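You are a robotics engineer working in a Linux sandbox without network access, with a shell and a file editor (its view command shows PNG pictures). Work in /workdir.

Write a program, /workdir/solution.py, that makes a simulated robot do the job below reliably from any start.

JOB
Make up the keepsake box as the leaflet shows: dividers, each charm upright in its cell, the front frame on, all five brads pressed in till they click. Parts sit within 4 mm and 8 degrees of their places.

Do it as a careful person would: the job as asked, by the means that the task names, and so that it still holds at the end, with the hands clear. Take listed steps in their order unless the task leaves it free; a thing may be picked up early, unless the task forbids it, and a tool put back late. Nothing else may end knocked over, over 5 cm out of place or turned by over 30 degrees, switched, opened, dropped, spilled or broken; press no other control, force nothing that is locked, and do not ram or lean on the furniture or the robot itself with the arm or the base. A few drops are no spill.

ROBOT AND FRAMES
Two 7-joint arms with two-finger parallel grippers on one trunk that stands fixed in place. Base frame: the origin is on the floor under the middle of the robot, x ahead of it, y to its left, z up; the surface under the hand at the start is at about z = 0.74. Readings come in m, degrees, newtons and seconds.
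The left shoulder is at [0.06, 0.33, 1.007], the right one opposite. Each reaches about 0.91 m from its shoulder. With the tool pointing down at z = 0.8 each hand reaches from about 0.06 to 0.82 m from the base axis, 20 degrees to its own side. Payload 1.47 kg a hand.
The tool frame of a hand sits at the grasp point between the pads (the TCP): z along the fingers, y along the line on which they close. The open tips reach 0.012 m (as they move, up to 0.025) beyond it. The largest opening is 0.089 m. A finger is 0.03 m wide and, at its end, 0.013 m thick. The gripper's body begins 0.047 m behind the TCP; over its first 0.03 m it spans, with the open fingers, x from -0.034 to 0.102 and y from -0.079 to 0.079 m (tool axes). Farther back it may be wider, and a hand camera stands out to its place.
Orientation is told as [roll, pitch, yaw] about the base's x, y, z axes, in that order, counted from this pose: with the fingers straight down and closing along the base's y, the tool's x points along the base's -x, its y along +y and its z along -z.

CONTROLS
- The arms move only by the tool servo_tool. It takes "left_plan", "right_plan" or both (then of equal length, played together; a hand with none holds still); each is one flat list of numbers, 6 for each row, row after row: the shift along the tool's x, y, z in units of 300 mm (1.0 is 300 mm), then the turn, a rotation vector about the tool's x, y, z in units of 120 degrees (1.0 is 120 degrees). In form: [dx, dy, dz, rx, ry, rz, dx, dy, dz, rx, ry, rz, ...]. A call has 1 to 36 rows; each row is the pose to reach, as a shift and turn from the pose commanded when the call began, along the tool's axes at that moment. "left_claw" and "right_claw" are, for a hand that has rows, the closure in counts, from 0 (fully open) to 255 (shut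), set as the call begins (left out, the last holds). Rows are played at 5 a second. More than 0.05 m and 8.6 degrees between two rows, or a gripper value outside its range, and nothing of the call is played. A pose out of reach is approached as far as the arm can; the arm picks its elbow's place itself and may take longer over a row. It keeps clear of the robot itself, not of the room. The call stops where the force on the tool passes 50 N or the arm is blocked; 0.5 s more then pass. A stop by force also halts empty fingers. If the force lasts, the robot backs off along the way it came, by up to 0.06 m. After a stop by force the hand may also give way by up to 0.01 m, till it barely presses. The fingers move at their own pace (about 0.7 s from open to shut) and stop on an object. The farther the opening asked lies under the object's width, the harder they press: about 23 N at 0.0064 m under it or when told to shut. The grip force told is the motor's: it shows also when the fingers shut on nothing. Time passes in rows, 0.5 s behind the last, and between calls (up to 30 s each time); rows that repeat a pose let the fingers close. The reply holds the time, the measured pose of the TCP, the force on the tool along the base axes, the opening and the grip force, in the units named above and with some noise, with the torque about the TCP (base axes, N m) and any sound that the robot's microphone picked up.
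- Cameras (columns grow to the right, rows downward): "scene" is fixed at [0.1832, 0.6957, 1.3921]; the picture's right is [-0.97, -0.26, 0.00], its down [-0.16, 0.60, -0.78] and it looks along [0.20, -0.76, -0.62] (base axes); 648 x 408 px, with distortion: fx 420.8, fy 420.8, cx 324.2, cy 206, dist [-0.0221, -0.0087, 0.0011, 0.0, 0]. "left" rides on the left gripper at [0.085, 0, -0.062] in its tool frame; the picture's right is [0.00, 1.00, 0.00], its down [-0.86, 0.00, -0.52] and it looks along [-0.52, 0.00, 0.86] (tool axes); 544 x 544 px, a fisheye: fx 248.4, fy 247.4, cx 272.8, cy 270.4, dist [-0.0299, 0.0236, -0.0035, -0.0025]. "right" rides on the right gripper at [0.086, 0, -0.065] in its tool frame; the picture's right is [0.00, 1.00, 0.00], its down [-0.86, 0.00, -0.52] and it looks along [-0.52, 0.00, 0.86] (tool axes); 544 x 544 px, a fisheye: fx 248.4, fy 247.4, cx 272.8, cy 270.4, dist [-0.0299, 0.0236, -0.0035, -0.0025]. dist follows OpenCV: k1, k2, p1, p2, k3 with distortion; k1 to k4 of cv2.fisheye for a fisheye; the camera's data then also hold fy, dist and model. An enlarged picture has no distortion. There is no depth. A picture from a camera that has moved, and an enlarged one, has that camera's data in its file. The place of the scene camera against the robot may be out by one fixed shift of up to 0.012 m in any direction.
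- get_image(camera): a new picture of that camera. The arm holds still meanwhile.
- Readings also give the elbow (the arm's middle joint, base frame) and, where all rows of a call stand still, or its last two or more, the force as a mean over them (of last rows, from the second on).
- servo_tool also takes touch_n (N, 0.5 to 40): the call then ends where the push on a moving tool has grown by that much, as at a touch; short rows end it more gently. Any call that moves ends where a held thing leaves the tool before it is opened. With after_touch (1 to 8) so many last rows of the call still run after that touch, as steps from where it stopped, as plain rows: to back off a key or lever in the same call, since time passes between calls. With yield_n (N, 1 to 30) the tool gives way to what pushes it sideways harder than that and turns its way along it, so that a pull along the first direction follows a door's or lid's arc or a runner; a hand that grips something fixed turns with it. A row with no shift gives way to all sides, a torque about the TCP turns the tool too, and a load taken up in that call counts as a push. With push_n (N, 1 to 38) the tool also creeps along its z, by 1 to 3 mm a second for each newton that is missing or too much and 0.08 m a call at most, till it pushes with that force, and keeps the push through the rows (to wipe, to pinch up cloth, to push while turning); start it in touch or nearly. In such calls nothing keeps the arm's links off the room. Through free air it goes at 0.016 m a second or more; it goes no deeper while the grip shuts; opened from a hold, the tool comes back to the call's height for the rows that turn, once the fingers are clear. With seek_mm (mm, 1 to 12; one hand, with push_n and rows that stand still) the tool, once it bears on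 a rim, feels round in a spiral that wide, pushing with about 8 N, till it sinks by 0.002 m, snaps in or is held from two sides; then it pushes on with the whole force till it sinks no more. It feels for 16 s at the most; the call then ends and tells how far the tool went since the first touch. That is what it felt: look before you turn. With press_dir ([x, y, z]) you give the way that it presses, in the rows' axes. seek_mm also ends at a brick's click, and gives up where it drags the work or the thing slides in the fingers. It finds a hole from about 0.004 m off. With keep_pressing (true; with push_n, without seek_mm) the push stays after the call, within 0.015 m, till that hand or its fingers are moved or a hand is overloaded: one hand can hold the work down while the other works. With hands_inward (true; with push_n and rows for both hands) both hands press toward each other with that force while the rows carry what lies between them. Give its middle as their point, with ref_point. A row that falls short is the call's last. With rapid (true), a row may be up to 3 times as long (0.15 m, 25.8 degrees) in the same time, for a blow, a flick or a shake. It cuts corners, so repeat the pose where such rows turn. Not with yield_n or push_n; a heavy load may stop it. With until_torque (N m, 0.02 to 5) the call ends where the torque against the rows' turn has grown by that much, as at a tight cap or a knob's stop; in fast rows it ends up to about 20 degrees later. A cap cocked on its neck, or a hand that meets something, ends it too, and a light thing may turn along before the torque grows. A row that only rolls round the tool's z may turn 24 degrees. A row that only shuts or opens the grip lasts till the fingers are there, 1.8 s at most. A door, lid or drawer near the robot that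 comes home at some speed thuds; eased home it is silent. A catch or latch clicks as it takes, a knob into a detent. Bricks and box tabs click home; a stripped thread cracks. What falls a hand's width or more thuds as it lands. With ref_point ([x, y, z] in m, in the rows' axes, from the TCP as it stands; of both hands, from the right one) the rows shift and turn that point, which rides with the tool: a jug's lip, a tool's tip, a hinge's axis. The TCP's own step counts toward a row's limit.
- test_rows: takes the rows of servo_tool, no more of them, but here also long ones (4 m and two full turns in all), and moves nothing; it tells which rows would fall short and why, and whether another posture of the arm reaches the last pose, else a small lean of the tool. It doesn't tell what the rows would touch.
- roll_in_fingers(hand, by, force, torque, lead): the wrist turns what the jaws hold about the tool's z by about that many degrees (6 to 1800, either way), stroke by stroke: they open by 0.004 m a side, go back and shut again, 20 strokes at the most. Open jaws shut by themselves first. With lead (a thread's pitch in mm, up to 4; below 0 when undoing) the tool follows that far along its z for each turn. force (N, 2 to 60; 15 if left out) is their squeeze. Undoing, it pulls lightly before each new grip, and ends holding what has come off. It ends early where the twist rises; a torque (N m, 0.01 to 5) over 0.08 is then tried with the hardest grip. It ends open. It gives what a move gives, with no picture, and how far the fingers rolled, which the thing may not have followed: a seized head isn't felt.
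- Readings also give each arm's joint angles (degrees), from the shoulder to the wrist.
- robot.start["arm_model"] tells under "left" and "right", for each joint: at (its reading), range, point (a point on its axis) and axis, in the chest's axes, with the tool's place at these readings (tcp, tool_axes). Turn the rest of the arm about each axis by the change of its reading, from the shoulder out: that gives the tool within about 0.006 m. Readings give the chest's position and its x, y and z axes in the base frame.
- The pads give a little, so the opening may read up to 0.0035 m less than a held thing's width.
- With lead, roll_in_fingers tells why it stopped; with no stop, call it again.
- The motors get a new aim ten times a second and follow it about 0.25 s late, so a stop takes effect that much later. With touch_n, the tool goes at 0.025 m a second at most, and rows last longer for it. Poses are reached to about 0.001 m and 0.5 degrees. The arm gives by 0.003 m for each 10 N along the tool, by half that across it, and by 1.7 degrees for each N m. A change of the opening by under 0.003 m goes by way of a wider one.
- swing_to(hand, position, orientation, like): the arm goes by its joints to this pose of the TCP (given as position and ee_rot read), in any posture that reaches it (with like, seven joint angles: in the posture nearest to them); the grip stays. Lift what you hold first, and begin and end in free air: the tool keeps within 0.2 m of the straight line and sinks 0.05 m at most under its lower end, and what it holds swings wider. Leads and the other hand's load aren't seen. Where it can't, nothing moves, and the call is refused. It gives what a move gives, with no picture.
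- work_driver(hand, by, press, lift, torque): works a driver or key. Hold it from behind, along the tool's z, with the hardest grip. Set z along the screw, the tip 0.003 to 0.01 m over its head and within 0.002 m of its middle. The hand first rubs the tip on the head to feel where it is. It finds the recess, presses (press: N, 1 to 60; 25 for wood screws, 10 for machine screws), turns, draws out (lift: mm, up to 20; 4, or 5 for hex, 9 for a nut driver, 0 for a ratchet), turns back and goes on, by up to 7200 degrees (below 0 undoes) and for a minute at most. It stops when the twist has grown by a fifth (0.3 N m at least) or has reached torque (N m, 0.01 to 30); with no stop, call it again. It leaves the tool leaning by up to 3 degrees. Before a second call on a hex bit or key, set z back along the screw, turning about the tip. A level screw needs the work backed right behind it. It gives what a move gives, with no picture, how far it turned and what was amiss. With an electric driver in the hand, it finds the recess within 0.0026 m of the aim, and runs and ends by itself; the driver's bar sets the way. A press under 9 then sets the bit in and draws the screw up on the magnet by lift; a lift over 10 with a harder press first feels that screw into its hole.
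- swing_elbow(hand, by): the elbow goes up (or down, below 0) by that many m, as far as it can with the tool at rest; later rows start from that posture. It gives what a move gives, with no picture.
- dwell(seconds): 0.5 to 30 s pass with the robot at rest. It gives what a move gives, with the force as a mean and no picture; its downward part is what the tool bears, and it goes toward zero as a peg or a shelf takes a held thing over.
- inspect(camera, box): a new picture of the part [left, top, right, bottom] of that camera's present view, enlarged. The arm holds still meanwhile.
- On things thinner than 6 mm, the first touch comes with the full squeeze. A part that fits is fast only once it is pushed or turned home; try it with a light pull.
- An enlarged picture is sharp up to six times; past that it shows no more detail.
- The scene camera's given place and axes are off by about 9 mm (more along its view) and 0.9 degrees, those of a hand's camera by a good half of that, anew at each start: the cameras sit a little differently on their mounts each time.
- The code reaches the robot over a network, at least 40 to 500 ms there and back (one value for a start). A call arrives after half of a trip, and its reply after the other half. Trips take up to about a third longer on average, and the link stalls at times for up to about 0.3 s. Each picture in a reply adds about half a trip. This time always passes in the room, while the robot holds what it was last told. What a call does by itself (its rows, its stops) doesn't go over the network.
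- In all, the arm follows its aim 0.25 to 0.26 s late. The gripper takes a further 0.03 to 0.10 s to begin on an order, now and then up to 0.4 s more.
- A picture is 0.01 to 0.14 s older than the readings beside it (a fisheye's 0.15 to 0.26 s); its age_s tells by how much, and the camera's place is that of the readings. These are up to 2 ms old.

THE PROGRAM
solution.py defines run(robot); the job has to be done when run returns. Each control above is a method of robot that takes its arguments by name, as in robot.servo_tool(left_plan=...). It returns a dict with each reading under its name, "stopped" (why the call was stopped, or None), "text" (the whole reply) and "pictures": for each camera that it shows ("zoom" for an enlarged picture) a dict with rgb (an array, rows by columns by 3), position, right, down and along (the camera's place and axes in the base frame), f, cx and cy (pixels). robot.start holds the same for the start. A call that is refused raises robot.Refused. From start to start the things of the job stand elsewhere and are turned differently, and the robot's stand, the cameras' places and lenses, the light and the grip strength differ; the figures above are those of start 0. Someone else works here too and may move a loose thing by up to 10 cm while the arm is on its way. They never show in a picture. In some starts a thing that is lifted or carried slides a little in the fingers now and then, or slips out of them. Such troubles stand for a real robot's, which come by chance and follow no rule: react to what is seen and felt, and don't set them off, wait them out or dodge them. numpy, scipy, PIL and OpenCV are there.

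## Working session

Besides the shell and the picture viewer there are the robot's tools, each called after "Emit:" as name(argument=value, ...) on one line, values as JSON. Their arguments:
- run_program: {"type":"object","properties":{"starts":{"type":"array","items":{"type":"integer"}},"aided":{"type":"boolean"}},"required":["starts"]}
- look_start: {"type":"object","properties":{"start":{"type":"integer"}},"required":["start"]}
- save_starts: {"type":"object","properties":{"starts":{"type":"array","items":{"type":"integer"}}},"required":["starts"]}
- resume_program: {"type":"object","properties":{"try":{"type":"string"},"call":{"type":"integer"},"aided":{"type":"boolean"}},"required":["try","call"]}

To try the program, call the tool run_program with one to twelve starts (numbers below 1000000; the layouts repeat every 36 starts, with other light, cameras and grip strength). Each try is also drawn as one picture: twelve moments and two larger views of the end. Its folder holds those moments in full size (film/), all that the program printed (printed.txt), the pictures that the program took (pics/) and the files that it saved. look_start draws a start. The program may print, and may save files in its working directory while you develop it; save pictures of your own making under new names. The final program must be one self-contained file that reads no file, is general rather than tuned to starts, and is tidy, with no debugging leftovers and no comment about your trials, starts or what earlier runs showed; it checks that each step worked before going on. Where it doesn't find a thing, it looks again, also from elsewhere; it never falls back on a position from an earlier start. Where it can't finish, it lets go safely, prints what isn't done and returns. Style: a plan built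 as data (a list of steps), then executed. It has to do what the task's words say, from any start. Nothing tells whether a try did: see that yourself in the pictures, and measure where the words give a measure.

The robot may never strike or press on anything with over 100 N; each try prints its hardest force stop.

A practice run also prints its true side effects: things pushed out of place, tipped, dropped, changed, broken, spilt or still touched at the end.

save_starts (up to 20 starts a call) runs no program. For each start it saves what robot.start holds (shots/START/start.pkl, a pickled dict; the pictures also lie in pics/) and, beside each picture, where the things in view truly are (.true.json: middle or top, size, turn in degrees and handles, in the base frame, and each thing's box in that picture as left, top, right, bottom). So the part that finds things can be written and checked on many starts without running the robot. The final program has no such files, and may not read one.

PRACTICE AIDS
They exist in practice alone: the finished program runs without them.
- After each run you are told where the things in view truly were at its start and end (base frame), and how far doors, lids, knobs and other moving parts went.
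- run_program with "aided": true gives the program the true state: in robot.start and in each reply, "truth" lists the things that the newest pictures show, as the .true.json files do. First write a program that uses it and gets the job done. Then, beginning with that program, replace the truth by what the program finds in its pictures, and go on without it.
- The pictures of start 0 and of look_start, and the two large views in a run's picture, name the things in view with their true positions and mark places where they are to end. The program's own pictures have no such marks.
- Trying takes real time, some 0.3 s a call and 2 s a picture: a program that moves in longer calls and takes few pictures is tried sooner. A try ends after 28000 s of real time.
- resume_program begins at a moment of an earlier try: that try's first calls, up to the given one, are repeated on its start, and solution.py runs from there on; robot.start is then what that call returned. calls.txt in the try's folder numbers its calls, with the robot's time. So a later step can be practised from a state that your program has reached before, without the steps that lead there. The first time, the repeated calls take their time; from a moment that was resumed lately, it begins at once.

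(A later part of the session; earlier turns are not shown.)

```bash
cd /workdir; cat dev/trace.py; cat dev/build.sh; wc -l src/*
```

```text
# ---- dev overlay: logging
import pickle, time, builtins, functools, traceback
np.set_printoptions(precision=4, suppress=True, linewidth=200)
_log = open('log.txt', 'w', buffering=1); _S = dict(depth=0, n=0, calls=0, bench=None)
def log(*a):
    b = _S['bench']; t = b.hands[0].readings['time'] if b else 0
    builtins.print(f"{t:6.1f} c{_S['calls']:<4d}" + ' ' * _S['depth'], *a, file=_log)
def print(*a): log('!!PRINT', *a)
def rel(p):
    b = _S['bench']
    if p is None: return 'None'
    e = inverse(b.box) @ p if b.box is not None else p
    return '(%.1f %.1f %.1f h%.1f l%.1f)' % (*(e[:3, 3] * 1000), heading(e), lean(e))
def wrap(f, before=None, after=None):
    @functools.wraps(f)
    def g(*a, **k):
        if before: log(f.__name__, before(*a, **k))
        _S['depth'] += 1; t0 = time.process_time()
        try: r = f(*a, **k)
        finally: _S['depth'] -= 1
        if after: log('=' + f.__name__, after(r, *a, **k), 'cpu %.1f' % (time.process_time() - t0))
        return r
    return g
_call = Hand.call
def call(self, control, **k):
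    r = _call(self, control, **k); _S['calls'] += 1
    extra = [l[:170] for l in r['text'].split('\n') if l.startswith(('heard', 'the ')) or 'out of reach' in l]
    if r['stopped'] or extra or 'touch_n' in k or 'push_n' in k:
        log('  >', self.name[0], control, {x: k[x] for x in k if x in ('touch_n', 'push_n', 'seek_mm')}, 'tool', rel(self.tool @ TOOL_DOWN), 'w %.1f' % (self.opening * 1000), 'F', self.read('ft_force'), (r['stopped'] or '').replace('the force on the tool changed by as much as was asked','TOUCH').split(';')[0][11:90], extra)
    return r
Hand.call = call
_view_of = Hand.view_of
def view_of(self, picture):
    v = _view_of(self, picture)
    if picture is not self.lens:
        _S['n'] += 1; v.n = _S['n']; b = _S['bench']
        p = {k: x for k, x in picture.items() if k != 'rgb'}
        pickle.dump(dict(picture=p, jpg=cv2.imencode('.png', v.rgb)[1], tool=v.tool, mount=v.mount, white=v.white, opening=self.opening, hand=self.name, box=b.box, home=b.home, leaflet=b.leaflet.pose @ inverse(LEAFLET.pose),
                         load=self.load and (b.parts.index(self.load.part), self.load.held, self.load.width), parts=[q.place for q in b.parts], seated=[q.seated for q in b.parts]), open('v%03d.pkl' % v.n, 'wb'))
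    return v
Hand.view_of = view_of
_init = Bench.__init__
def init(self, robot):
    st = _S.get('resume')
    if st:
        class R: pass
        r = R(); r.start = st['start']; _init(self, r); self.hands[0].readings.update({k: v for k, v in robot.start.items() if k != 'pictures'})
        self.box, self.home, self.done = st['box'], st['home'], {PLAN[i] for i in st['done']}
        self.leaflet = Block(*st['leaflet'])
        self.active = None if st['active'] is None else self.hands[st['active']]
        for h, d in zip(self.hands, st['hands']): h.__dict__.update(d); h.robot = robot
        for p, d in zip(self.parts, st['parts']): p.__dict__.update(d); p.step = d['step'] and PLAN[d['step']]
        _S['calls'], _S['n'], _S['start'] = st['calls'], st['n'], st['start']
    else:
        _init(self, robot)
        _S['start'] = dict(robot.start, pictures={k: dict(p, rgb=np.zeros((p['rgb'].shape[0], p['rgb'].shape[1], 3), np.uint8)) for k, p in robot.start['pictures'].items() if k != 'scene'})
        for p in _S['start']['pictures'].values(): p['rgb'] = np.broadcast_to(np.zeros((1, 1, 1), np.uint8), p['rgb'].shape)[:, :, :1].copy()
    _S['bench'] = self
Bench.__init__ = init
Bench.calibrate = wrap(Bench.calibrate, None, lambda r, s: f'box {s.box[:3,3]} {heading(s.box):.2f} mounts {[h.mount[:3,3]*1000 for h in s.hands]}')
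Bench.fit = wrap(Bench.fit, None, lambda r, s, p, vs, *a: f'{p.kind.name} v{[v.n for v in vs]} q {r.agreement:.2f} {rel(r.place)}')
Bench.sweep = wrap(Bench.sweep, lambda s, h, p, m, keen: f'{h.name} {rel(pose(p))} keen {keen} v{_S["n"]+1}', lambda r, *a: [p.kind.name for p in r])
Bench.move_box = wrap(Bench.move_box, lambda s, b: rel(b))
Bench.find_box = wrap(Bench.find_box, lambda *a: '')
Bench.box_in_place = wrap(Bench.box_in_place, None, lambda r, s, v, b: f'v{v.n} {r}')
_cand = candidate
def candidate(kind, *a):
    r = _cand(kind, *a)
    if r[0] > 0.17: log('cand', kind.name, '%.2f' % r[0], rel(pose(r[1])))
    return r
spot_box = wrap(spot_box, None, lambda r, *a: '%.2f' % r[1])
spot_leaflet = wrap(spot_leaflet, None, lambda r, *a: rel(r))
fit_holes = wrap(fit_holes, None, lambda r, v, f, *a, **k: f'{len(f)} {rel(r[0])} mis {r[1]*1000:.2f}')
fit_mounts = wrap(fit_mounts, None, lambda r, s, *a, **k: f'{[[len(f) for _, f in x] for x in s]} mis {r[2]*1000:.2f}')
next_move = wrap(next_move, None, lambda m, *a: m and f'{m.hand.name} cost {m.cost:.1f}{" PASS" * m.passes} w {m.width*1000:.0f} slant {slant(m.pick):.0f}->{slant(m.goal@inverse(m.held)):.0f} final {m.final} goal {rel(m.goal)} tip {apply(inverse(m.held),[0,0,tip_reach(m.width)])*1000}')
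pick = wrap(pick, lambda b, p, m: f'{p.kind.name} {rel(p.place)}', lambda r, b, p, m: f'{r} w {m.hand.opening*1000:.1f}')
_fe = fit_edges
def fit_edges(*a, **k):
    r = _fe(*a, **k); _S['last'] = r
    import sys
    if sys._getframe(1).f_code.co_name in ('pick', 'hand_over'): log('hoverfit v%d q %.2f' % (_S['n'], r.agreement), rel(r.place))
    if sys._getframe(1).f_code.co_name == 'fit' and 'axes' in k: _S.setdefault('qs', []).append(float(round(r.agreement, 2)))
    return r
_mh = measure_hold
def measure_hold(hand, *a):
    h0 = hand.load.held; _S['qs'] = []; _mh(hand, *a); m = hand.load.part.shape.middle
    log('hold v%s' % _S['n'], 'q', _S['qs'], 'moved', ((apply(hand.load.held, m) - apply(h0, m)) * 1000).round(1), Rotation.from_matrix(hand.load.held[:3, :3] @ h0[:3, :3].T).as_rotvec(degrees=True).round(1))
release_pose = wrap(release_pose, None, lambda r, l, g, o: 'tool ' + rel(r @ TOOL_DOWN) + ' lift %.0f' % (((r @ l.held)[2, 3] - g[2, 3]) * 1000))
_rf = refine
def refine(*a):
    import sys
    r = _rf(*a)
    if sys._getframe(1).f_code.co_name == 'is_home': log('homefit', a[0].name, 'v%d q %.2f' % (_S['n'], r.agreement), rel(r.place))
    return r
for _n in ('set_down', 'press_home', 'free_hands', 'put_aside', 'let_go', 'hand_over', 'drag'): globals()[_n] = wrap(globals()[_n], lambda *a: '')
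def _dump(b, s):
    st = dict(start=_S['start'], leaflet=(b.leaflet.pose, b.leaflet.half), box=b.box, home=b.home, active=b.active and b.hands.index(b.active), done=[PLAN.index(x) for x in b.done],
              hands=[dict(mount=h.mount, white=h.white, aim=h.aim, claw=h.claw) for h in b.hands], calls=_S['calls'], n=_S['n'],
              parts=[dict(place=p.place, last_seen=p.last_seen, step=p.step and PLAN.index(p.step), seated=p.seated, stuck=p.stuck, sounds=p.sounds) for p in b.parts])
    pickle.dump(st, open('s%04d.pkl' % _S['calls'], 'wb'))
    return '#### ' + s.name
for _s in PLAN: _s.action = wrap(_s.action, _dump)
_run = run
def run(robot):
    try: _run(robot)
    except BaseException: log('!!CRASH', traceback.format_exc()); raise
    log('!!END cpu %.0f pictures %d done %d/%d' % (time.process_time(), _S['n'], len(_S['bench'].done), len(PLAN)))
#!/bin/bash
# build.sh [extra files]: concatenates the modules (and dev overlays) into solution.py
cd /workdir; cat src/[a-y]*_*.py "$@" > solution.py; python3 -c "import ast;ast.parse(open('solution.py').read())"
   124 src/a_base.py
    99 src/b_camera.py
   122 src/c_arm.py
   142 src/d_hand.py
   236 src/e_shapes.py
   132 src/f1_vision.py
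   332 src/f2_parts.py
    41 src/f3_kinds.py
   110 src/g_room.py
   126 src/h_planner.py
   287 src/i_bench.py
   313 src/j_handling.py
   219 src/k_job.py
  2283 total
```

```bash
cd /workdir; cat src/k_job.py
```

```text
# ------------------------------------------------------------------------------------------------------------ the job

@dataclass(eq=False)
class Step:
    """One step of the plan: what it is called, what does it and, for a part, its kind and its pose in the box."""
    name: str
    action: callable
    kind: Kind = None
    seat: np.ndarray = None


def find_the_box(bench, step):
    if bench.box is None:
        bench.sight_box()
    bench.calibrate()


def find_the_leaflet(bench, step):
    """Measures where the leaflet leans, so that the hands can work close to it. Unseen, it is given a wide berth."""
    hand = bench.hands[1]
    for aside in (-0.08, -0.13, -0.03):
        bench.send(hand, bench.home @ shift(-0.02, aside, 0.24) @ TOOL_DOWN)
        foot = spot_leaflet(hand.look(), bench.home @ LEAFLET_FOOT)
        if foot is not None:
            bench.leaflet = LEAFLET.moved(inverse(bench.home) @ foot)
            break


def find_the_parts(bench, step):
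    bench.search(bench.parts)


def secure_the_brads(bench, step):
    """Stands brads that teeter on the strip's edge, and could fall and roll away, in its free holes. One try will do."""
    bench.done.add(step)
    strip = bench.strip

    def off_holes(brad):
        return np.linalg.norm(apply(strip.place, STRIP.holes) - brad.place[:3, 3], axis=1)

    for brad in [part for part in bench.others() if part.kind.clicks]:
        if strip.place is None or brad.place[2, 3] < strip.place[2, 3] + 15 * MM or not 0.008 < min(off_holes(brad)) < 0.04:
            continue
        strip.place = bench.examine(strip).place
        taken = np.any([off_holes(other) < 0.008 for other in bench.others() if other.kind.clicks], axis=0)
        hole = apply(strip.place, STRIP.holes[(off_holes(brad) + taken).argmin()])
        move = choose_move(bench.hands, brad, brad.shape.pinches, brad.place, pose(hole) @ turn("z", heading(brad.place)),
                           bench.ground(brad))
        if move is not None and pick(bench, brad, move):
            set_down(bench, move.hand, move.goal, into_hole=True)


def part_for(bench, step):
    """The part that this step has begun with, or else the handiest spare one of its kind."""
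    spare = [part for part in bench.parts if part.kind is step.kind and part.step in (None, step)]
    part = min(spare, key=lambda part: (part.step is None, part.place is None, part.place is None or (
        round(lean(part.place) / 45), np.linalg.norm(part.middle - apply(bench.box, step.seat[:3, 3])))))
    part.step = step
    return part


def is_home(bench, part, views):
    """Whether the part is in its seat, by these views or else by a closer look, which also tells where it is.

    Less proof is asked of a part that has clicked in, or has been seen in its seat before."""
    bar, ease = (0.4, 2) if part.seated or part.clicked else (LIKELY, 1)
    goal, ground = bench.box @ part.step.seat, bench.ground(part)
    fit = refine(part.kind, [view.behind(ground) for view in views], goal, ground) if views else Fit(goal, 0.0)
    part.place = fit.place if fit.agreement > LIKELY else goal
    if fit.agreement <= bar or not part.shape.sits(fit.place, goal, ease):
        bench.review(part, bar)
    if part is bench.frame and part.place is not None:
        under = part.place @ inverse(part.step.seat)
        distance, angle = gap(under, bench.box)
        if distance < 0.015 and angle < 10 and part.shape.sits(part.place, bench.level(under) @ part.step.seat):
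            bench.move_box(under)
            goal = bench.box @ part.step.seat
    part.seated = part.place is not None and part.shape.sits(part.place, goal, ease)
    if part.seated:
        part.place = goal
    return part.seated


def next_move(bench, part, goal):
    """The next carry that brings the part nearer to its goal, or None."""
    shape, obstacles = part.shape, bench.ground(part)
    habits = [0.3 * (hand is not bench.active) for hand in bench.hands]
    moves = [choose_move(bench.hands, part, shape.pinches, part.place, goal, obstacles, partial(bench.stages, part), habits)]
    if moves[0] is None or moves[0].cost > 9:
        moves.append(choose_passing(bench.hands, part, goal, obstacles, apply(bench.home, MEETING)))
    return min(filter(None, moves), key=lambda move: move.cost, default=None)


def carry(bench, part):
    """Takes the part into its seat, or one stage nearer to it. Gives whether it has come to its seat."""
    bench.search([part])
    if part.place is None:
        raise Trouble(f"the {part.kind.name} is nowhere to be seen")
    goal = bench.box @ part.step.seat
    if part.shape.sits(part.place, goal) and not part.stuck:
        return True
    move = next_move(bench, part, goal)
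    if move is None or part.holds.count((move.pinch, move.tilt)) > 1:
        before = part.place
        bench.review(part)
        if part.place is not None and part.shape.sits(part.place, before):
            drag(bench, part)
        return False
    part.holds.append((move.pinch, move.tilt))
    if not pick(bench, part, move):
        return False
    part.stuck = False
    if move.passes:
        move = hand_over(bench, move, goal)
    if not move.final:
        set_down(bench, move.hand, move.goal)
        return False
    seat = inverse(bench.box) @ move.goal
    insert(bench, move.hand, seat)
    if part.kind.clicks and not part.clicked:
        press(move.hand, 0.006, 14)
    let_go(bench, move.hand, bench.box @ seat)
    return True


def install(bench, step):
    part = part_for(bench, step)
    for hand in bench.hands:
        hand.sounds = part.sounds
    if not any(carry(bench, part) for _ in range(4)):
        raise Trouble(f"the {part.kind.name} has not come to its place")
    hand, views = bench.active, []
    if part is not bench.frame and not bench.box_in_place(hand.look(), []):
        bench.find_box(hand)
    elif part.shape.small:
        views.append(hand.look_closely(part.shape.surroundings(part.place, 0.01)))
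    if not is_home(bench, part, views):
        raise Trouble(f"the {part.kind.name} does not sit right")
    if part.kind.clicks and not part.clicked:
        press_home(bench, part)
        part.stuck = not part.clicked
        if part.stuck:
            raise Trouble(f"the {part.kind.name} has not clicked")


def look_over(bench, step):
    """Checks what has been put in, but for dividers that the frame locks in; what is amiss goes back on the list."""
    views = []
    for _ in range(2):
        hand = bench.view_from(apply(bench.box, (0, 0, BOX_TOP)), 0.25, [view.tool for view in views])
        views.append(hand.look_closely(apply(bench.box, BOX_HOLES * (1.25, 1.25, 1))))
    if not bench.box_in_place(views[-1], []):
        bench.find_box(hand)
        raise Trouble("the box has been moved")
    locked = (LONG_DIVIDER, SHORT_DIVIDER) if bench.frame.seated else ()
    amiss = [part for part in bench.parts if part.seated and part.kind not in locked and not is_home(bench, part, views)]
    if amiss:
        bench.done -= {part.step for part in amiss}
        raise Trouble("out of place: " + ", ".join(part.kind.name for part in amiss))


def clear_the_hands(bench, step):
    for hand in sorted(bench.hands, key=lambda hand: hand is not bench.active):
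        bench.park(hand)


def in_box(x, y, z, yaw=0):
    return shift(x, y, z) @ turn("z", yaw)


PLAN = [
    Step("find the box", find_the_box),
    Step("find the leaflet", find_the_leaflet),
    Step("find the parts", find_the_parts),
    Step("secure teetering brads", secure_the_brads),
    *(Step(f"{name} long divider", install, LONG_DIVIDER, in_box(side * CELL_PITCH[0] / 2, 0, BOX_FLOOR))
      for name, side in (("far", 1), ("near", -1))),
    *(Step(f"{name} short divider", install, SHORT_DIVIDER, in_box(0, side * CELL_PITCH[1] / 2, BOX_FLOOR))
      for name, side in (("left", 1), ("right", -1))),
    *(Step(kind.name, install, kind, in_box(*CELL_PITCH * (1 - index // 3, 1 - index % 3), BOX_FLOOR))
      for index, kind in enumerate(CHARMS)),
    Step("check the dividers and charms", look_over),
    Step("front frame", install, FRONT_FRAME, in_box(0, 0, FRAME_SEAT)),
    Step("flower brad", install, FLOWER_BRAD, in_box(*HOLES[0], BRAD_SEAT, yaw=30)),
    *(Step(f"{name} brad", install, BRASS_BRAD, in_box(*hole, BRAD_SEAT))
      for name, hole in zip(("far left", "far right", "near left", "near right"), HOLES[1:])),
    Step("check the whole box", look_over),
    Step("clear the hands", clear_the_hands),
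]
TRIES = 10


def attempt(bench, step):
    """Carries out one step and gives whether it worked. After a mishap it frees the hands."""
    try:
        step.action(bench, step)
        return True
    except Trouble as trouble:
        print(f"{step.name}: {trouble}")
    for _ in range(3):
        try:
            free_hands(bench)
            break
        except Trouble as trouble:
            print(f"{step.name}: {trouble}")
    return False


def run(robot):
    bench = Bench(robot)
    tries = dict.fromkeys(PLAN, 0)
    while (step := next((step for step in PLAN if step not in bench.done), None)) and tries[step] < TRIES:
        tries[step] += 1
        if attempt(bench, step):
            bench.done.add(step)
    if step:
        if bench.home is not None and attempt(bench, PLAN[-1]):
            bench.done.add(PLAN[-1])
        print("Not done: " + ", ".join(step.name for step in PLAN if step not in bench.done))
```

```bash
cd /workdir; sed -i "s/wrap(globals()\[_n\], lambda \*a: '')/wrap(globals()[_n], lambda *a, **k: '')/" dev/trace.py; grep -n "for _n in" dev/trace.py; cat src/j_handling.py
```

```text
97:for _n in ('set_down', 'press_home', 'free_hands', 'put_aside', 'let_go', 'hand_over', 'drag'): globals()[_n] = wrap(globals()[_n], lambda *a, **k: '')
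# ----------------------------------------------------------------------------------------------------------- handling

TOUCH = 4.0
MEETING = (-0.1, 0, 0.07)


def way_in(tool, width, obstacles):
    """The poses on the way down to a tool pose: the hover, and one from which the fingers slide in freely."""
    def room(way):
        sliding = [pose(way * distance) @ tool for distance in np.linspace(5, 30, 6) * MM]
        return clearance(sliding, finger_balls(width), obstacles, 2 * MM).min()

    across = tool[:3, 1]
    near = pose(0.03 * max([unit(UP - across[2] * across), -tool[:3, 2]], key=room)) @ tool
    return raised(near, HOVER - near[2, 3] + tool[2, 3]), near


def draw_back(hand, hover, near):
    hand.play(hand.rows_to(near, 0.008) + hand.rows_to(hover, 0.015, near) + [hover])


def feel_along(hand, poses, pace=0.004):
    """Goes through the poses slowly, till it has felt a touch twice. Gives how far the tool is from the last one."""
    rows = [row for start, end in zip([hand.aim, *poses], poses) for row in hand.rows_to(end, pace, start)]
    if hand.play(rows + rows[-1:], touch_n=TOUCH)["stopped"]:
        nearest = np.argmin([gap(row, hand.aim)[0] for row in rows])
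        hand.play(rows[nearest + 1:] + rows[-1:], touch_n=TOUCH)
    return gap(hand.tool, poses[-1])[0]


def press(hand, depth, force):
    """Presses straight down, by that depth at most."""
    hand.play(hand.rows_to(raised(hand.aim, -depth), 1 * MM), touch_n=force)


def downward(hand):
    return (hand.tool[:3, :3].T @ -UP).tolist()


def close_on(hand, part, tool, place, width):
    """Shuts the fingers, which were sent to that tool pose, on a part at that place. Gives whether they hold it."""
    hand.grip(0)
    if abs(hand.opening - width) > min(3 * MM, width / 2):
        hand.grip(width + PICK_PLAY)
        return False
    held = inverse(hand.tool) @ place
    hand.load = Load(part, shift(y=inverse(tool)[1] @ place[:, 3] - held[1, 3]) @ held, width)
    return True


def pick(bench, part, move):
    """Takes the part up. Gives False, with the part left lying, if a last look shows it somewhere else."""
    hand, wider = move.hand, move.width + PICK_PLAY
    hover = way_in(move.pick, wider, bench.ground())[0]
    bench.send(hand, hover)
    hand.grip(wider, rows=1)
    view = hand.look_closely(part.shape.surroundings(part.place, 0.012))
    fit = fit_edges(part.kind, [view.behind(bench.ground(part))], part.place, (1.5, 1.5, 0.5), (0.7, 0.7, 2))
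    if fit.agreement < LIKELY or gap(fit.place, part.place)[0] > 3 * MM:
        before = part.place
        bench.review(part)
        if part.place is None or not part.shape.sits(part.place, before):
            return False
        bench.send(hand, hover)
        fit = Fit(before, 1.0)
    tool, part.place = fit.place @ inverse(part.place) @ move.pick, fit.place
    hover, near = way_in(tool, wider, bench.ground())
    if feel_along(hand, [hover, near, tool], pace=0.005) > 2.5 * MM:
        hand.glide(hover, 0.015)
        for neighbour in bench.others():
            if np.linalg.norm(neighbour.middle - part.middle) < 0.06 + neighbour.shape.radius and not neighbour.seated:
                bench.review(neighbour)
        raise Trouble(f"the fingers met something on their way to the {part.kind.name}")
    if not close_on(hand, part, tool, part.place, move.width):
        draw_back(hand, hover, near)
        bench.review(part)
        raise Trouble(f"the fingers did not close on the {part.kind.name}")
    part.lose()
    hand.glide(raised(hand.aim, HOVER), 0.008)
    return True


def measure_hold(hand, wide=None):
    """Looks at how the part sits in the fingers, in which it may have slid down and turned; a brad may swivel far."""
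    load, tool = hand.load, hand.tool
    before, pads = tool @ load.held, apply(tool, (0, 0, tip_reach(load.width) - 6 * MM))
    views = [hand.look_closely(load.part.shape.surroundings(before, 8 * MM))] + [wide] * (wide is not None)
    across = tool[:3, 1]
    down = unit(across[2] * across - UP)
    axes = np.column_stack([np.cross(across, down), across, down])

    def fit(slide, angle, shifts, turns):
        guess = pose(pads + slide * MM * down) @ nudge([0, 0, 0, *np.radians(angle) * across]) @ pose(-pads) @ before
        return fit_edges(load.part.kind, views, guess, shifts, turns, axes=axes)

    def merit(option):
        moved = np.abs((apply(option.place @ inverse(before), pads) - pads) @ axes) / MM
        return option.agreement - moved @ (0.04, 0.04, 0.012) - 0.012 * min(gap(option.place, before)[1], 13)

    options = [fit(0, 0, (1, 0.4, 0.7), (1, 2, 1))]
    if options[0].agreement < SURE:
        options += [fit(slide, angle, (1.5, 0.4, 3), (1, 4, 1)) for slide in (0, 4, 8) for angle in (0, -8, 8)]
    if load.part.kind.clicks and max(option.agreement for option in options) < 0.6:
        options += [fit(0, angle, (2, 0.8, 3), (1, 8, 1)) for angle in range(-100, 101, 20)]
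    best = max(options, key=merit)
    if wide is None:
        best = fit_edges(load.part.kind, views, best.place, (2, 1, 2), (2, 6, 2), FINE, axes)
    if best.agreement > 0.45:
        load.held = inverse(tool) @ best.place


def hand_over(bench, move, goal):
    """Has the other hand take the held part over in the air. Gives the move that this hand is to go on with."""
    giver, taker = move.hand, bench.partner(move.hand)
    part = giver.load.part
    bench.send(giver, move.goal @ inverse(giver.load.held))
    measure_hold(giver, giver.look())
    place, bulk = giver.tool @ giver.load.held, hand_bulk(giver.tool, giver.opening)
    onward = choose_move([taker], part, part.shape.pinches, place, goal, bench.ground(), at_start=bulk)
    if onward is None:
        raise Trouble(f"the {taker.name} hand cannot take the {part.kind.name} over")
    bench.move(taker, onward.pick @ shift(z=-HOVER))
    taker.grip(onward.width + 1.5 * PICK_PLAY, rows=1)
    view = taker.look_closely(part.shape.surroundings(place, 0.012)).behind(bulk)
    fit = fit_edges(part.kind, [view, giver.look().behind(taker.bulk())], place, 1.5, 2)
    seen = fit.place if fit.agreement > LIKELY else place
    tool = seen @ inverse(place) @ onward.pick
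    taken = feel_along(taker, [tool @ shift(z=-0.03), tool]) < 2.5 * MM and close_on(taker, part, tool, seen, onward.width)
    leaving = giver if taken else taker
    leaving.load, bench.active = None, bench.partner(leaving)
    leaving.grip(leaving.opening + 1.5 * PICK_PLAY)
    leaving.glide(leaving.aim @ shift(z=-HOVER), 0.01)
    if not taken:
        raise Trouble(f"the {taker.name} hand did not get hold of the {part.kind.name}")
    return onward


def release_pose(load, goal, obstacles):
    """The tool pose that has the part at its goal, or as little above it as the fingers need."""
    lifts = np.arange(0, load.part.shape.drop + 2.1 * MM, 1 * MM)
    tools = np.array([raised(goal, lift) @ inverse(load.held) for lift in lifts])
    room = np.minimum(clearance(tools, finger_balls(load.width, PUT_PLAY), obstacles, 0.2 * MM),
                      clearance(tools, body_balls(load.width + PUT_PLAY), obstacles) + 3 * MM)
    best = (room - lifts / 20).argmax()
    if room[best] < -2 * MM:
        raise Trouble(f"the fingers have no room to put the {load.part.kind.name} down")
    return tools[best]


def let_go(bench, hand, place):
    """Opens the fingers on a part that is at about that place, and draws them back."""
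    load, hand.load = hand.load, None
    load.part.place = place
    hand.grip(load.width + PUT_PLAY)
    draw_back(hand, *way_in(hand.aim, load.width + PUT_PLAY, bench.ground()))


def line_up(bench, hand, seat):
    """Brings the held part over its seat, by a look at both. Gives the tool pose at which it is in."""
    load, shape = hand.load, hand.load.part.shape
    for found_anew in (False, True):
        bench.send(hand, raised(bench.box @ seat, HOVER) @ inverse(load.held))
        wide = hand.look()
        measure_hold(hand, None if shape.small else wide)
        if bench.box_in_place(wide, shape.blocks(hand.tool @ load.held)) or found_anew:
            return release_pose(load, bench.box @ seat, bench.ground())
        bench.find_box(hand)


def wiggle(hand, reach):
    """Rubs the held part round in a spiral, lightly pressed down, so that it drops into a place it nearly fits."""
    middle = pose(apply(hand.aim @ hand.load.held, hand.load.part.shape.middle))
    rubs = [shift(*radius * np.array([np.cos(row), np.sin(row)])) @ turn("z", 0.7 * np.sin(0.7 * row))
            for row, radius in enumerate(np.linspace(0.4 * reach, reach, 18))]
    hand.play([middle @ rub @ inverse(middle) @ hand.aim for rub in rubs] + [hand.aim], push_n=3, press_dir=downward(hand))


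def lower(bench, hand, tool):
    """Lowers the held part into a seat, feeling for the way in if it comes to bear too high. Gives whether it is in."""
    part = hand.load.part
    if gap(hand.aim, tool)[1] > 15:
        bench.send(hand, raised(tool, HOVER))
    feel_along(hand, [raised(tool, HOVER - 0.01), raised(tool, 0.026)], pace=0.005)
    hand.aim = between(hand.aim, hand.tool, 0.5)
    feel_along(hand, [raised(tool, min(0.023, hand.aim[2, 3] - tool[2, 3])), tool], pace=0.002)
    for reach in (1.6 * MM, 3.2 * MM, None):
        if part.clicked or hand.tool[2, 3] < tool[2, 3] + part.shape.slack:
            return True
        if reach:
            wiggle(hand, reach)
            feel_along(hand, [raised(hand.aim, min(0, tool[2, 3] - hand.aim[2, 3]))], pace=0.002)
    hand.glide(raised(tool, HOVER), 0.01)
    return False


def insert(bench, hand, seat):
    """Puts the held part into its seat in the box."""
    for _ in range(3):
        if lower(bench, hand, line_up(bench, hand, seat)):
            return
        bench.find_box(hand)
    raise Trouble(f"the {hand.load.part.kind.name} does not go into its place")


def set_down(bench, hand, place, into_hole=False):
    """Puts the held part down at that place, on the mat or in a hole."""
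    load = hand.load
    bench.send(hand, raised(place, HOVER) @ inverse(load.held))
    measure_hold(hand)
    tool = release_pose(load, place, bench.ground())
    if not into_hole:
        feel_along(hand, [raised(tool, HOVER - 0.01), tool])
    elif not lower(bench, hand, tool):
        raise Trouble(f"the {load.part.kind.name} does not go into the hole")
    let_go(bench, hand, place)
    bench.review(load.part)


def set_fingertips(bench, part, point, way=np.zeros(3)):
    """Brings a hand's shut fingertips just over a point of the part, with room to go along the way. Gives the hand."""
    attitudes, obstacles = ATTITUDES[slant(ATTITUDES) < 30], bench.ground(part)
    asides = np.array([(0, 0), *itertools.product((-10, 0, 10), (-9, 9))]) * MM
    tools = np.array([pose(point) @ attitude @ shift(x, y, -tip_reach(0)) for attitude in attitudes for x, y in asides])
    costs = slant(tools) / 7 + 300 * np.tile(np.linalg.norm(asides, axis=1), len(attitudes))
    for moved in (pose(share * way) @ tools for share in np.linspace(0, 1, 2 + int(np.linalg.norm(way) / 0.03))):
        room = np.minimum(clearance(moved, finger_balls(0), obstacles, 3 * MM),
                          clearance(moved, body_balls(0), obstacles, 5 * MM) - 2 * MM)
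        costs = np.where(room > 0.5 * MM, costs - 400 * room, np.inf)
    options = []
    for hand, index in itertools.product(bench.hands, np.argsort(costs)[:60]):
        joints, margin = hand.arm.solve([raised(tools[index], HOVER), tools[index], pose(way) @ tools[index]])
        if np.isfinite(costs[index]) and margin.min() > 3:
            effort = np.abs(joints[0] - hand.joints).max() + (hand is not bench.active)
            options.append((costs[index] + effort, hand, tools[index]))
    if not options:
        raise Trouble(f"the fingertips cannot be set on the {part.kind.name}")
    _, hand, tool = min(options, key=lambda option: option[0])
    bench.send(hand, raised(tool, HOVER))
    hand.grip(0)
    feel_along(hand, [raised(tool, 0.007)], pace=0.005)
    return hand


def press_home(bench, part):
    """Presses on a brad's head with the shut fingertips till it clicks."""
    hand = set_fingertips(bench, part, apply(part.place, (0, 0, 10 * MM)))
    above = hand.aim
    for force in (8, 16, 26):
        press(hand, 0.014, force)
        hand.glide(above)
        if part.clicked:
            break
    hand.glide(raised(above, HOVER), 0.015)


def drag(bench, part):
    """Draws a part that cannot be gripped where it lies toward free room, with the shut fingertips pressed on it.

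    It ends early where the fingertips slide off."""
    outline = apply(part.place, part.shape.outline)
    top = outline[outline[:, 2] > outline[:, 2].max() - 0.7 * MM].mean(axis=0)
    way = choose_drag(bench.hands, part, bench.ground(part))
    part.holds, part.drags = [], [*part.drags, way]
    hand = set_fingertips(bench, part, top, way)
    part.lose()
    press(hand, 0.012, 1.5)
    height, strokes = hand.tool[2, 3], int(np.ceil(np.linalg.norm(way) / 0.015))
    for _ in range(strokes):
        hand.play(hand.rows_to(pose(1.15 * way / strokes) @ hand.aim, 0.003), push_n=2.5, press_dir=downward(hand))
        if abs(hand.tool[2, 3] - height) > 4 * MM:
            break
    part.last_seen = hand.tool[:3, 3]
    hand.glide(raised(hand.aim, HOVER), 0.01)


def free_hands(bench):
    """After a mishap: lifts the hands off the table, and puts down what they still hold."""
    for hand in bench.hands:
        load = hand.load
        if load is not None and hand.opening < load.width / 2:
            load.part.last_seen, hand.load = hand.tool[:3, 3], None
            hand.grip(load.width, rows=1)
        if bench.home is not None:
            lifts = np.arange(0, 0.1, 0.01)
            room = clearance([raised(hand.aim, lift) for lift in lifts], hand.balls(), bench.airspace(), 0.01)
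            if room[0] < 0.005:
                hand.glide(raised(hand.aim, lifts[room.argmax()]), 0.01)
    for hand in bench.hands:
        if hand.load is not None:
            put_aside(bench, hand)


def put_aside(bench, hand):
    """Sets the held part down on a free spot, turned as little as may be, or else as it hangs in the hand."""
    load, part = hand.load, hand.load.part
    now = hand.tool @ load.held
    places = [stage @ spin for stage in bench.stages(part) for spin in part.shape.spins]
    places.sort(key=lambda place: slant(place @ inverse(load.held)) + gap(place, now)[1] / 10)
    places += [part.shape.resting(turn("z", yaw) @ pose(rotation=now[:3, :3]), spot + lift * UP)
               for lift in (0, 0.01) for spot in bench.free_spots(part) for yaw in (0, 90, -90, 180)]
    for place in places:
        tool = place @ inverse(load.held)
        if slant(tool) < 68 and (hand.arm.solve([tool, raised(tool, HOVER)])[1] > 3).all():
            try:
                release_pose(load, place, bench.ground())
            except Trouble:
                continue
            return set_down(bench, hand, place)
    feel_along(hand, [raised(hand.aim, -0.2)])
    let_go(bench, hand, hand.tool @ load.held)
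    bench.review(part)
```

```bash
cd /workdir; cat src/i_bench.py
```

```text
# ---------------------------------------------------------------------------------------------------------- the bench

MAT_HEIGHT = 0.749
PARKED = {name: shift(0.32, y, 1.05) @ turn("z", 90) @ TOOL_DOWN for name, y in (("left", 0.58), ("right", -0.55))}
LOOKOUTS = [(-0.09, 0.32), (-0.09, 0.1), (-0.09, -0.14), (-0.09, -0.38), (0.16, -0.38), (0.16, -0.14), (0.16, 0.32)]
SWEEP = 0.15
RIM_COLOUR = np.array([0.85, 0.81, 0.73])
KIT = [FRONT_FRAME, BRAD_STRIP, *[LONG_DIVIDER] * 2, *[SHORT_DIVIDER] * 2, *CHARMS, FLOWER_BRAD, *[BRASS_BRAD] * 4]


@dataclass(eq=False)
class Part:
    """One thing on the table, with the holds and drags tried on it. Its place is None while it is lost or held."""
    kind: Kind
    place: np.ndarray = None
    last_seen: np.ndarray = None
    step: "Step" = None
    seated: bool = False
    stuck: bool = False
    sounds: list = field(default_factory=list)
    holds: list = field(default_factory=list)
    drags: list = field(default_factory=list)

    @property
    def clicked(self):
        return self.sounds[-1:] == ["snap"]

    @property
    def shape(self):
        return self.kind.shape

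    @property
    def middle(self):
        return apply(self.place, self.shape.middle)

    def lose(self):
        self.last_seen, self.place, self.seated = self.middle, None, False


class Bench:
    """What is known of the table, and the looking that keeps it so."""

    def __init__(self, robot):
        readings = dict(robot.start)
        self.hands = [Hand(robot, name, readings) for name in ("left", "right")]
        self.parts = [Part(kind) for kind in KIT]
        self.frame, self.strip = (self.parts[KIT.index(kind)] for kind in (FRONT_FRAME, BRAD_STRIP))
        self.box = self.home = None
        self.leaflet = LEAFLET_ROOM.moved(LEAFLET_FOOT)
        self.active = None
        self.done = set()

    def others(self, part=None):
        return [other for other in self.parts if other is not part and other.place is not None]

    def ground(self, part=None):
        """All that stands on the table, but for this part."""
        things = [solid for other in self.others(part) for solid in other.shape.blocks(other.place)]
        return [solid.moved(self.home) for solid in (*FURNITURE, self.leaflet)] + BOX.blocks(self.box) + things

    def airspace(self):
        """What a hand on its way keeps clear of: the ground, and a layer over it in which loose things may lie."""
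        layer = block((-240, 360), (-600, 500), (-9, 34)).moved(self.home)
        return [layer] + [solid for solid in self.ground() if solid.corners()[:, 2].max() > self.home[2, 3] + 34 * MM]

    def partner(self, hand):
        return self.hands[hand is self.hands[0]]

    def move(self, hand, tool):
        """Takes a hand to a tool pose, past the other."""
        travel(hand, tool, self.airspace() + self.partner(hand).bulk())

    def park(self, hand):
        if gap(hand.tool, PARKED[hand.name])[0] > 0.02:
            self.move(hand, PARKED[hand.name])

    def send(self, hand, tool):
        """Takes a hand to a tool pose, once the other is out of the way."""
        self.park(self.partner(hand))
        self.active = hand
        self.move(hand, tool)

    def view_from(self, point, distance, earlier=(), hands=None, leaning=False):
        """Brings a hand's camera to bear on the point, and gives that hand."""
        hands = hands or [hand for hand in self.hands if hand.load is not None] or self.hands
        options = [(*viewpoint(hand, point, distance, self.airspace(), earlier, leaning), hand) for hand in hands]
        cost, tool, hand = min(options, key=lambda option: option[0] + 0.8 * (option[2] is not self.active))
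        if not np.isfinite(cost):
            raise Trouble("no camera can be brought to the spot")
        self.send(hand, tool)
        return hand

    # The box

    def sight_box(self):
        """Finds the box roughly, from the height at which the left hand starts."""
        hand = self.hands[0]
        start = hand.aim
        for x, y in ((0, 0), (-0.06, 0.12), (-0.06, -0.1), (0.06, 0)):
            hand.glide(shift(x, y) @ start)
            box, score = spot_box(hand.look(), MAT_HEIGHT)
            if score > 1.8:
                self.box, self.home = box, pose(box[:3, 3])
                return
        raise Trouble("the box is not in sight")

    def box_sighting(self, hand):
        """Looks for the box anew. Gives its rough pose and a view with its holes."""
        tools = []
        for aside in (0, 0, 0.12, -0.12):
            self.view_from(self.box[:3, 3] + (0, aside, BOX_TOP), 0.29, tools, [hand])
            tools.append(hand.tool)
            rough = spot_box(hand.look(), self.box[2, 3])[0]
            view = hand.look_closely(apply(rough, BOX_HOLES * (1.25, 1.25, 1)))
            options = [(box, spot_holes(view, box, BOX_HOLES, BOX.hole_radius, 0.02))
                       for box in (rough @ turn("z", angle) for angle in (0, 90, 180, 270))]
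            box, holes = max(options, key=lambda option: len(option[1]))
            if len(holes) == len(BOX_HOLES):
                return box, (view, holes)
        raise Trouble("the box's holes are not to be seen")

    def box_sightings(self, hand):
        """Looks at the box's holes from four sides. Gives the box's rough pose and the views with their holes."""
        box, sighting = self.box_sighting(hand)
        sightings, tools = [sighting], [hand.tool]
        for aside in (0.04, -0.04, 0):
            box, (hand.mount,), _ = fit_mounts([sightings], box)
            self.view_from(apply(box, (0, aside, BOX_TOP)), 0.25, tools, [hand], leaning=True)
            tools.append(hand.tool)
            view = hand.look_closely(apply(box, BOX_HOLES * (1.2, 1.2, 1)))
            sightings.append((view, spot_holes(view, box, BOX_HOLES, BOX.hole_radius, 0.02)))
        if sum(len(holes) for _, holes in sightings) < 15:
            raise Trouble("too few of the box's holes were seen")
        return box, sightings

    def calibrate(self):
        """Measures the box's pose, how each hand's camera sits on its mount, and its colour cast."""
        boxes, series = zip(*(self.box_sightings(hand) for hand in self.hands))
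        box, mounts, miss = fit_mounts(series, boxes[-1])
        if miss > 0.12 * MM:
            raise Trouble("the views of the box do not agree")
        self.box, self.home = pose(box[:3, 3]) @ turn("z", heading(box)), pose(box[:3, 3])
        rim = apply(box, [between(pose(BOX_HOLES[a]), pose(BOX_HOLES[b]), share)[:3, 3]
                          for a, b in ((1, 2), (2, 4), (4, 3), (3, 1)) for share in np.linspace(0.1, 0.9, 20)])
        for hand, mount, sightings in zip(self.hands, mounts, series):
            colours = [view.sample(view.project(rim[view.shows(rim)])[None])[0] for view, _ in sightings]
            hand.mount, hand.white = mount, np.median(np.concatenate(colours), axis=0) / RIM_COLOUR

    def level(self, box):
        return pose((*box[:2, 3], self.box[2, 3])) @ turn("z", heading(box))

    def move_box(self, box):
        self.box = self.level(box)
        for part in self.parts:
            if part.seated:
                part.place = self.box @ part.step.seat

    def box_in_place(self, view, blockers):
        """Checks the box's pose by its open holes, and by the frame once that is on.

        A small shift is followed, unless the view is too flat or shows too little to measure by."""
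        frame = self.frame
        view = view.behind([solid for part in self.others(frame) for solid in part.shape.blocks(part.place)] + blockers)
        shape, place, slack = BOX, self.box, 6 * MM
        if frame.seated:
            fit = fit_edges(FRONT_FRAME, [view], frame.place, (4, 4, 0.1), (0.05, 0.05, 2))
            if fit.agreement < LIKELY:
                return False
            shape, place, slack = FRAME, fit.place, 2 * MM
        holes = np.array([hole for hole in shape.holes if view.shows(Chart(place @ pose(hole), 8 * MM, 4 * MM).points).all()])
        found = spot_holes(view, place, holes, shape.hole_radius, slack) if len(holes) else {}
        seen, miss = fit_holes(view, found, place, holes, slack / 2) if found else (place, 0.0)
        if miss > 0.7 * MM or len(found) < min(2, len(holes) / 2) and not frame.seated:
            return False
        box = self.level(seen @ inverse(frame.step.seat) if frame.seated else seen)
        if view.eye[2] - box[2, 3] < 0.135 or len(found) < 3 and not frame.seated:
            return np.abs(apply(box, BOX_HOLES) - apply(self.box, BOX_HOLES)).max() < 2.5 * MM
        self.move_box(box)
        return True

    def find_box(self, hand):
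        """Finds the box again after it has been moved; under the frame, by the frame."""
        if self.frame.seated:
            for reach in (0.1, 0.01):
                self.move_box(self.examine(self.frame, reach).place @ inverse(self.frame.step.seat))
        else:
            blinded = hand.load is not None and not hand.load.part.shape.small
            box, (view, found) = self.box_sighting(self.partner(hand) if blinded else hand)
            self.move_box(fit_holes(view, found, box, BOX_HOLES, 0.02)[0])

    # The parts

    def fit(self, part, views, point, reach, hints=()):
        """Locates the part near the point.

        A pose in the box's walls, or one that a twin of the part has, is void; one that cuts into a charm is doubtful."""
        twins = [other for other in self.others(part) if other.kind.colours == part.kind.colours]
        fit = locate(part.kind, views, point, reach, self.ground(part), [(twin.shape, twin.place) for twin in twins], hints)
        middle = apply(fit.place, part.shape.middle)
        taken = any(np.linalg.norm(middle - twin.middle) < 9 * MM for twin in twins)
        walled = min(solid.distance(middle) for solid in BOX.blocks(self.box)) < 0
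        charms = [solid for other in self.others(part) if other.kind in CHARMS for solid in other.shape.blocks(other.place)]
        fit.agreement -= 0.2 * (clearance([fit.place], part.shape.balls(), charms)[0] < -3 * MM)
        return Fit(fit.place, 0.0) if taken or walled and not part.kind.clicks else fit

    def examine(self, part, reach=0.02, bar=LIKELY):
        """Looks at a part from two sides, or from three if need be, and gives its fit."""
        views = []
        for _ in range(3):
            hand = self.view_from(part.middle, 0.15 + 0.8 * part.shape.radius + reach, [view.tool for view in views])
            views.append(hand.look_closely(part.shape.surroundings(part.place, reach)))
            if len(views) > 1:
                fit = self.fit(part, views, part.middle, reach, [part.place])
                if fit.agreement > bar:
                    return fit
        raise Trouble(f"the {part.kind.name} is not where it was taken to be")

    def review(self, part, bar=LIKELY):
        """Takes the part's place from a close look; if that does not show it, it is lost."""
        try:
            part.place = self.examine(part, bar=bar).place
        except Trouble:
            part.lose()

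    def search(self, wanted):
        """Looks for lost parts where they were last seen and then all over the table, in two rounds from two sides."""
        near = [(*part.last_seen[:2], self.home[2, 3]) for part in wanted if part.last_seen is not None]
        for points in (near, apply(self.home, [(x, y, 0) for x, y in LOOKOUTS])):
            earlier = [[] for _ in points]
            for keen, (point, tools) in itertools.product((False, True), zip(np.array(points), earlier)):
                missing = [part for part in wanted if part.place is None]
                if not missing:
                    return
                hand = self.view_from(point, 0.3, tools)
                tools.append(hand.tool)
                for part in self.sweep(hand, point, missing, keen):
                    self.review(part)

    def sweep(self, hand, point, missing, keen):
        """Finds what it can of the missing parts round a point, from where the hand is. Gives those still in doubt.

        A keen sweep also follows up faint signs, and signs on top of other things."""
        wide = hand.look().behind([self.leaflet.moved(self.home)])
        tried, doubtful = {part.kind: [] for part in missing}, []
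        for part in missing:
            kind = part.kind
            known = [(other.shape, other.place) for other in self.others() if other.kind.colours == kind.colours
                     or not keen and not (kind.clicks and other.kind is BRAD_STRIP)] + [(BOX, self.box)] * (not keen)
            rests = part.shape.rests if keen or part.last_seen is not None else part.shape.rests[:1]
            while part.place is None and len(tried[kind]) < 3 + keen:
                score, middle = candidate(kind, rests, wide, point, SWEEP, known, tried[kind])
                if score < (0.17 if keen else 0.3):
                    break
                view = hand.look_closely(middle + (part.shape.radius + 0.015) * np.vstack([np.eye(3)[:2], -np.eye(3)[:2]]))
                fit = self.fit(part, [view], middle, 0.02)
                if fit.agreement > 0.45:
                    part.place = fit.place
                    plain = fit.agreement > 0.72 and fit.checked and lean(fit.place) < 1
                    if not plain or kind.clicks or part.last_seen is not None:
                        doubtful.append(part)
                else:
                    tried[kind].append(middle)
        return doubtful

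    def things(self, part):
        """All that stands higher than the mat, but for this part."""
        return [solid for solid in self.ground(part) if solid.corners()[:, 2].max() > self.home[2, 3] + 1 * MM]

    def free_spots(self, part):
        """The two spots on the mat nearest to the box that have room for the part."""
        shape, things, spots = part.shape, self.things(part), []
        points = Chart(self.home @ shift(x=-0.05), (0.16 - shape.radius / 2, 0.36 - shape.radius), 0.02).points.reshape(-1, 3)
        room = np.min([solid.distance(points + 5 * MM * UP) for solid in things], axis=0)
        merit = np.minimum(room, shape.radius + 0.05) - 0.03 * np.linalg.norm(points - self.home[:3, 3], axis=1)
        for _ in range(2):
            spots.append(points[merit.argmax()])
            merit[np.linalg.norm(points - spots[-1], axis=1) < 0.1] = -1
        return spots

    def stages(self, part):
        """Poses in which the part could be set down on the mat."""
        shape = part.shape
        places = [shape.resting(turn("z", yaw) @ stance, spot) for spot in self.free_spots(part)
                  for stance in shape.stances for yaw in range(0, 360 if lean(stance) else 360 // shape.turns, 45)]
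        return [place for place, free in zip(places, clearance(places, shape.balls(), self.things(part))) if free > 4 * MM]
```

```bash
cd /workdir; printf "TRIES = 6\nPLAN[4:] = [PLAN[-1]]\n" > /tmp/cfg.py; dev/build.sh dev/trace.py /tmp/cfg.py; tail -3 solution.py
```

```text
    log('!!END cpu %.0f pictures %d done %d/%d' % (time.process_time(), _S['n'], len(_S['bench'].done), len(PLAN)))
TRIES = 6
PLAN[4:] = [PLAN[-1]]
```

Emit:
run_program(starts=[117])

```text
start 117: the program ran to its end; ended at 297 s after 156 calls; force stops 0; side effects: none; picture: runs/026_start117/film.png
truly, at the start (base frame, m): long divider middle [0.399, -0.23, 0.756], turned -90.0 degrees; long divider middle [0.357, -0.23, 0.756], turned -90.0 degrees; short divider middle [0.399, 0.005, 0.756], turned -90.0 degrees; short divider middle [0.357, 0.005, 0.756], turned -90.0 degrees; blue snowflake mount middle [0.715, -0.367, 0.753], turned 152.0 degrees; yellow balloon mount middle [0.465, -0.155, 0.762], turned -90.0 degrees; green bird mount middle [0.72, -0.242, 0.753], turned -93.0 degrees; pink cat mount middle [0.51, -0.27, 0.762], turned 49.0 degrees; red heart mount middle [0.607, -0.235, 0.762], turned 54.0 degrees; cream birdcage mount middle [0.377, -0.375, 0.758], turned -152.0 degrees; teal key mount middle [0.596, -0.329, 0.762], turned -41.0 degrees; purple flower mount middle [0.54, -0.155, 0.762], turned -93.0 degrees; orange camera mount middle [0.458, -0.434, 0.753], turned 72.0 degrees; front frame middle [0.543, 0.248, 0.757], turned -90.0 degrees; brass brad middle [0.381, 0.34, 0.766], turned -90.0 degrees; brass brad middle [0.381, 0.293, 0.766], turned -90.0 degrees
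truly, at the end (base frame, m): long divider middle [0.399, -0.23, 0.756], turned -90.0 degrees; long divider middle [0.357, -0.23, 0.756], turned -90.0 degrees; short divider middle [0.399, 0.005, 0.756], turned -90.0 degrees; short divider middle [0.357, 0.005, 0.756], turned -90.0 degrees; blue snowflake mount middle [0.715, -0.367, 0.753], turned 152.0 degrees; yellow balloon mount middle [0.465, -0.155, 0.762], turned -90.0 degrees; green bird mount middle [0.72, -0.242, 0.753], turned -93.0 degrees; pink cat mount middle [0.51, -0.27, 0.762], turned 49.0 degrees; red heart mount middle [0.607, -0.235, 0.762], turned 54.0 degrees; cream birdcage mount middle [0.377, -0.375, 0.758], turned -152.0 degrees; teal key mount middle [0.596, -0.329, 0.762], turned -41.0 degrees; purple flower mount middle [0.54, -0.155, 0.762], turned -93.0 degrees; orange camera mount middle [0.458, -0.434, 0.753], turned 72.0 degrees; front frame middle [0.543, 0.248, 0.757], turned -90.0 degrees; brass brad middle [0.381, 0.34, 0.766], turned -90.0 degrees; brass brad middle [0.381, 0.293, 0.766], turned -90.0 degrees
```

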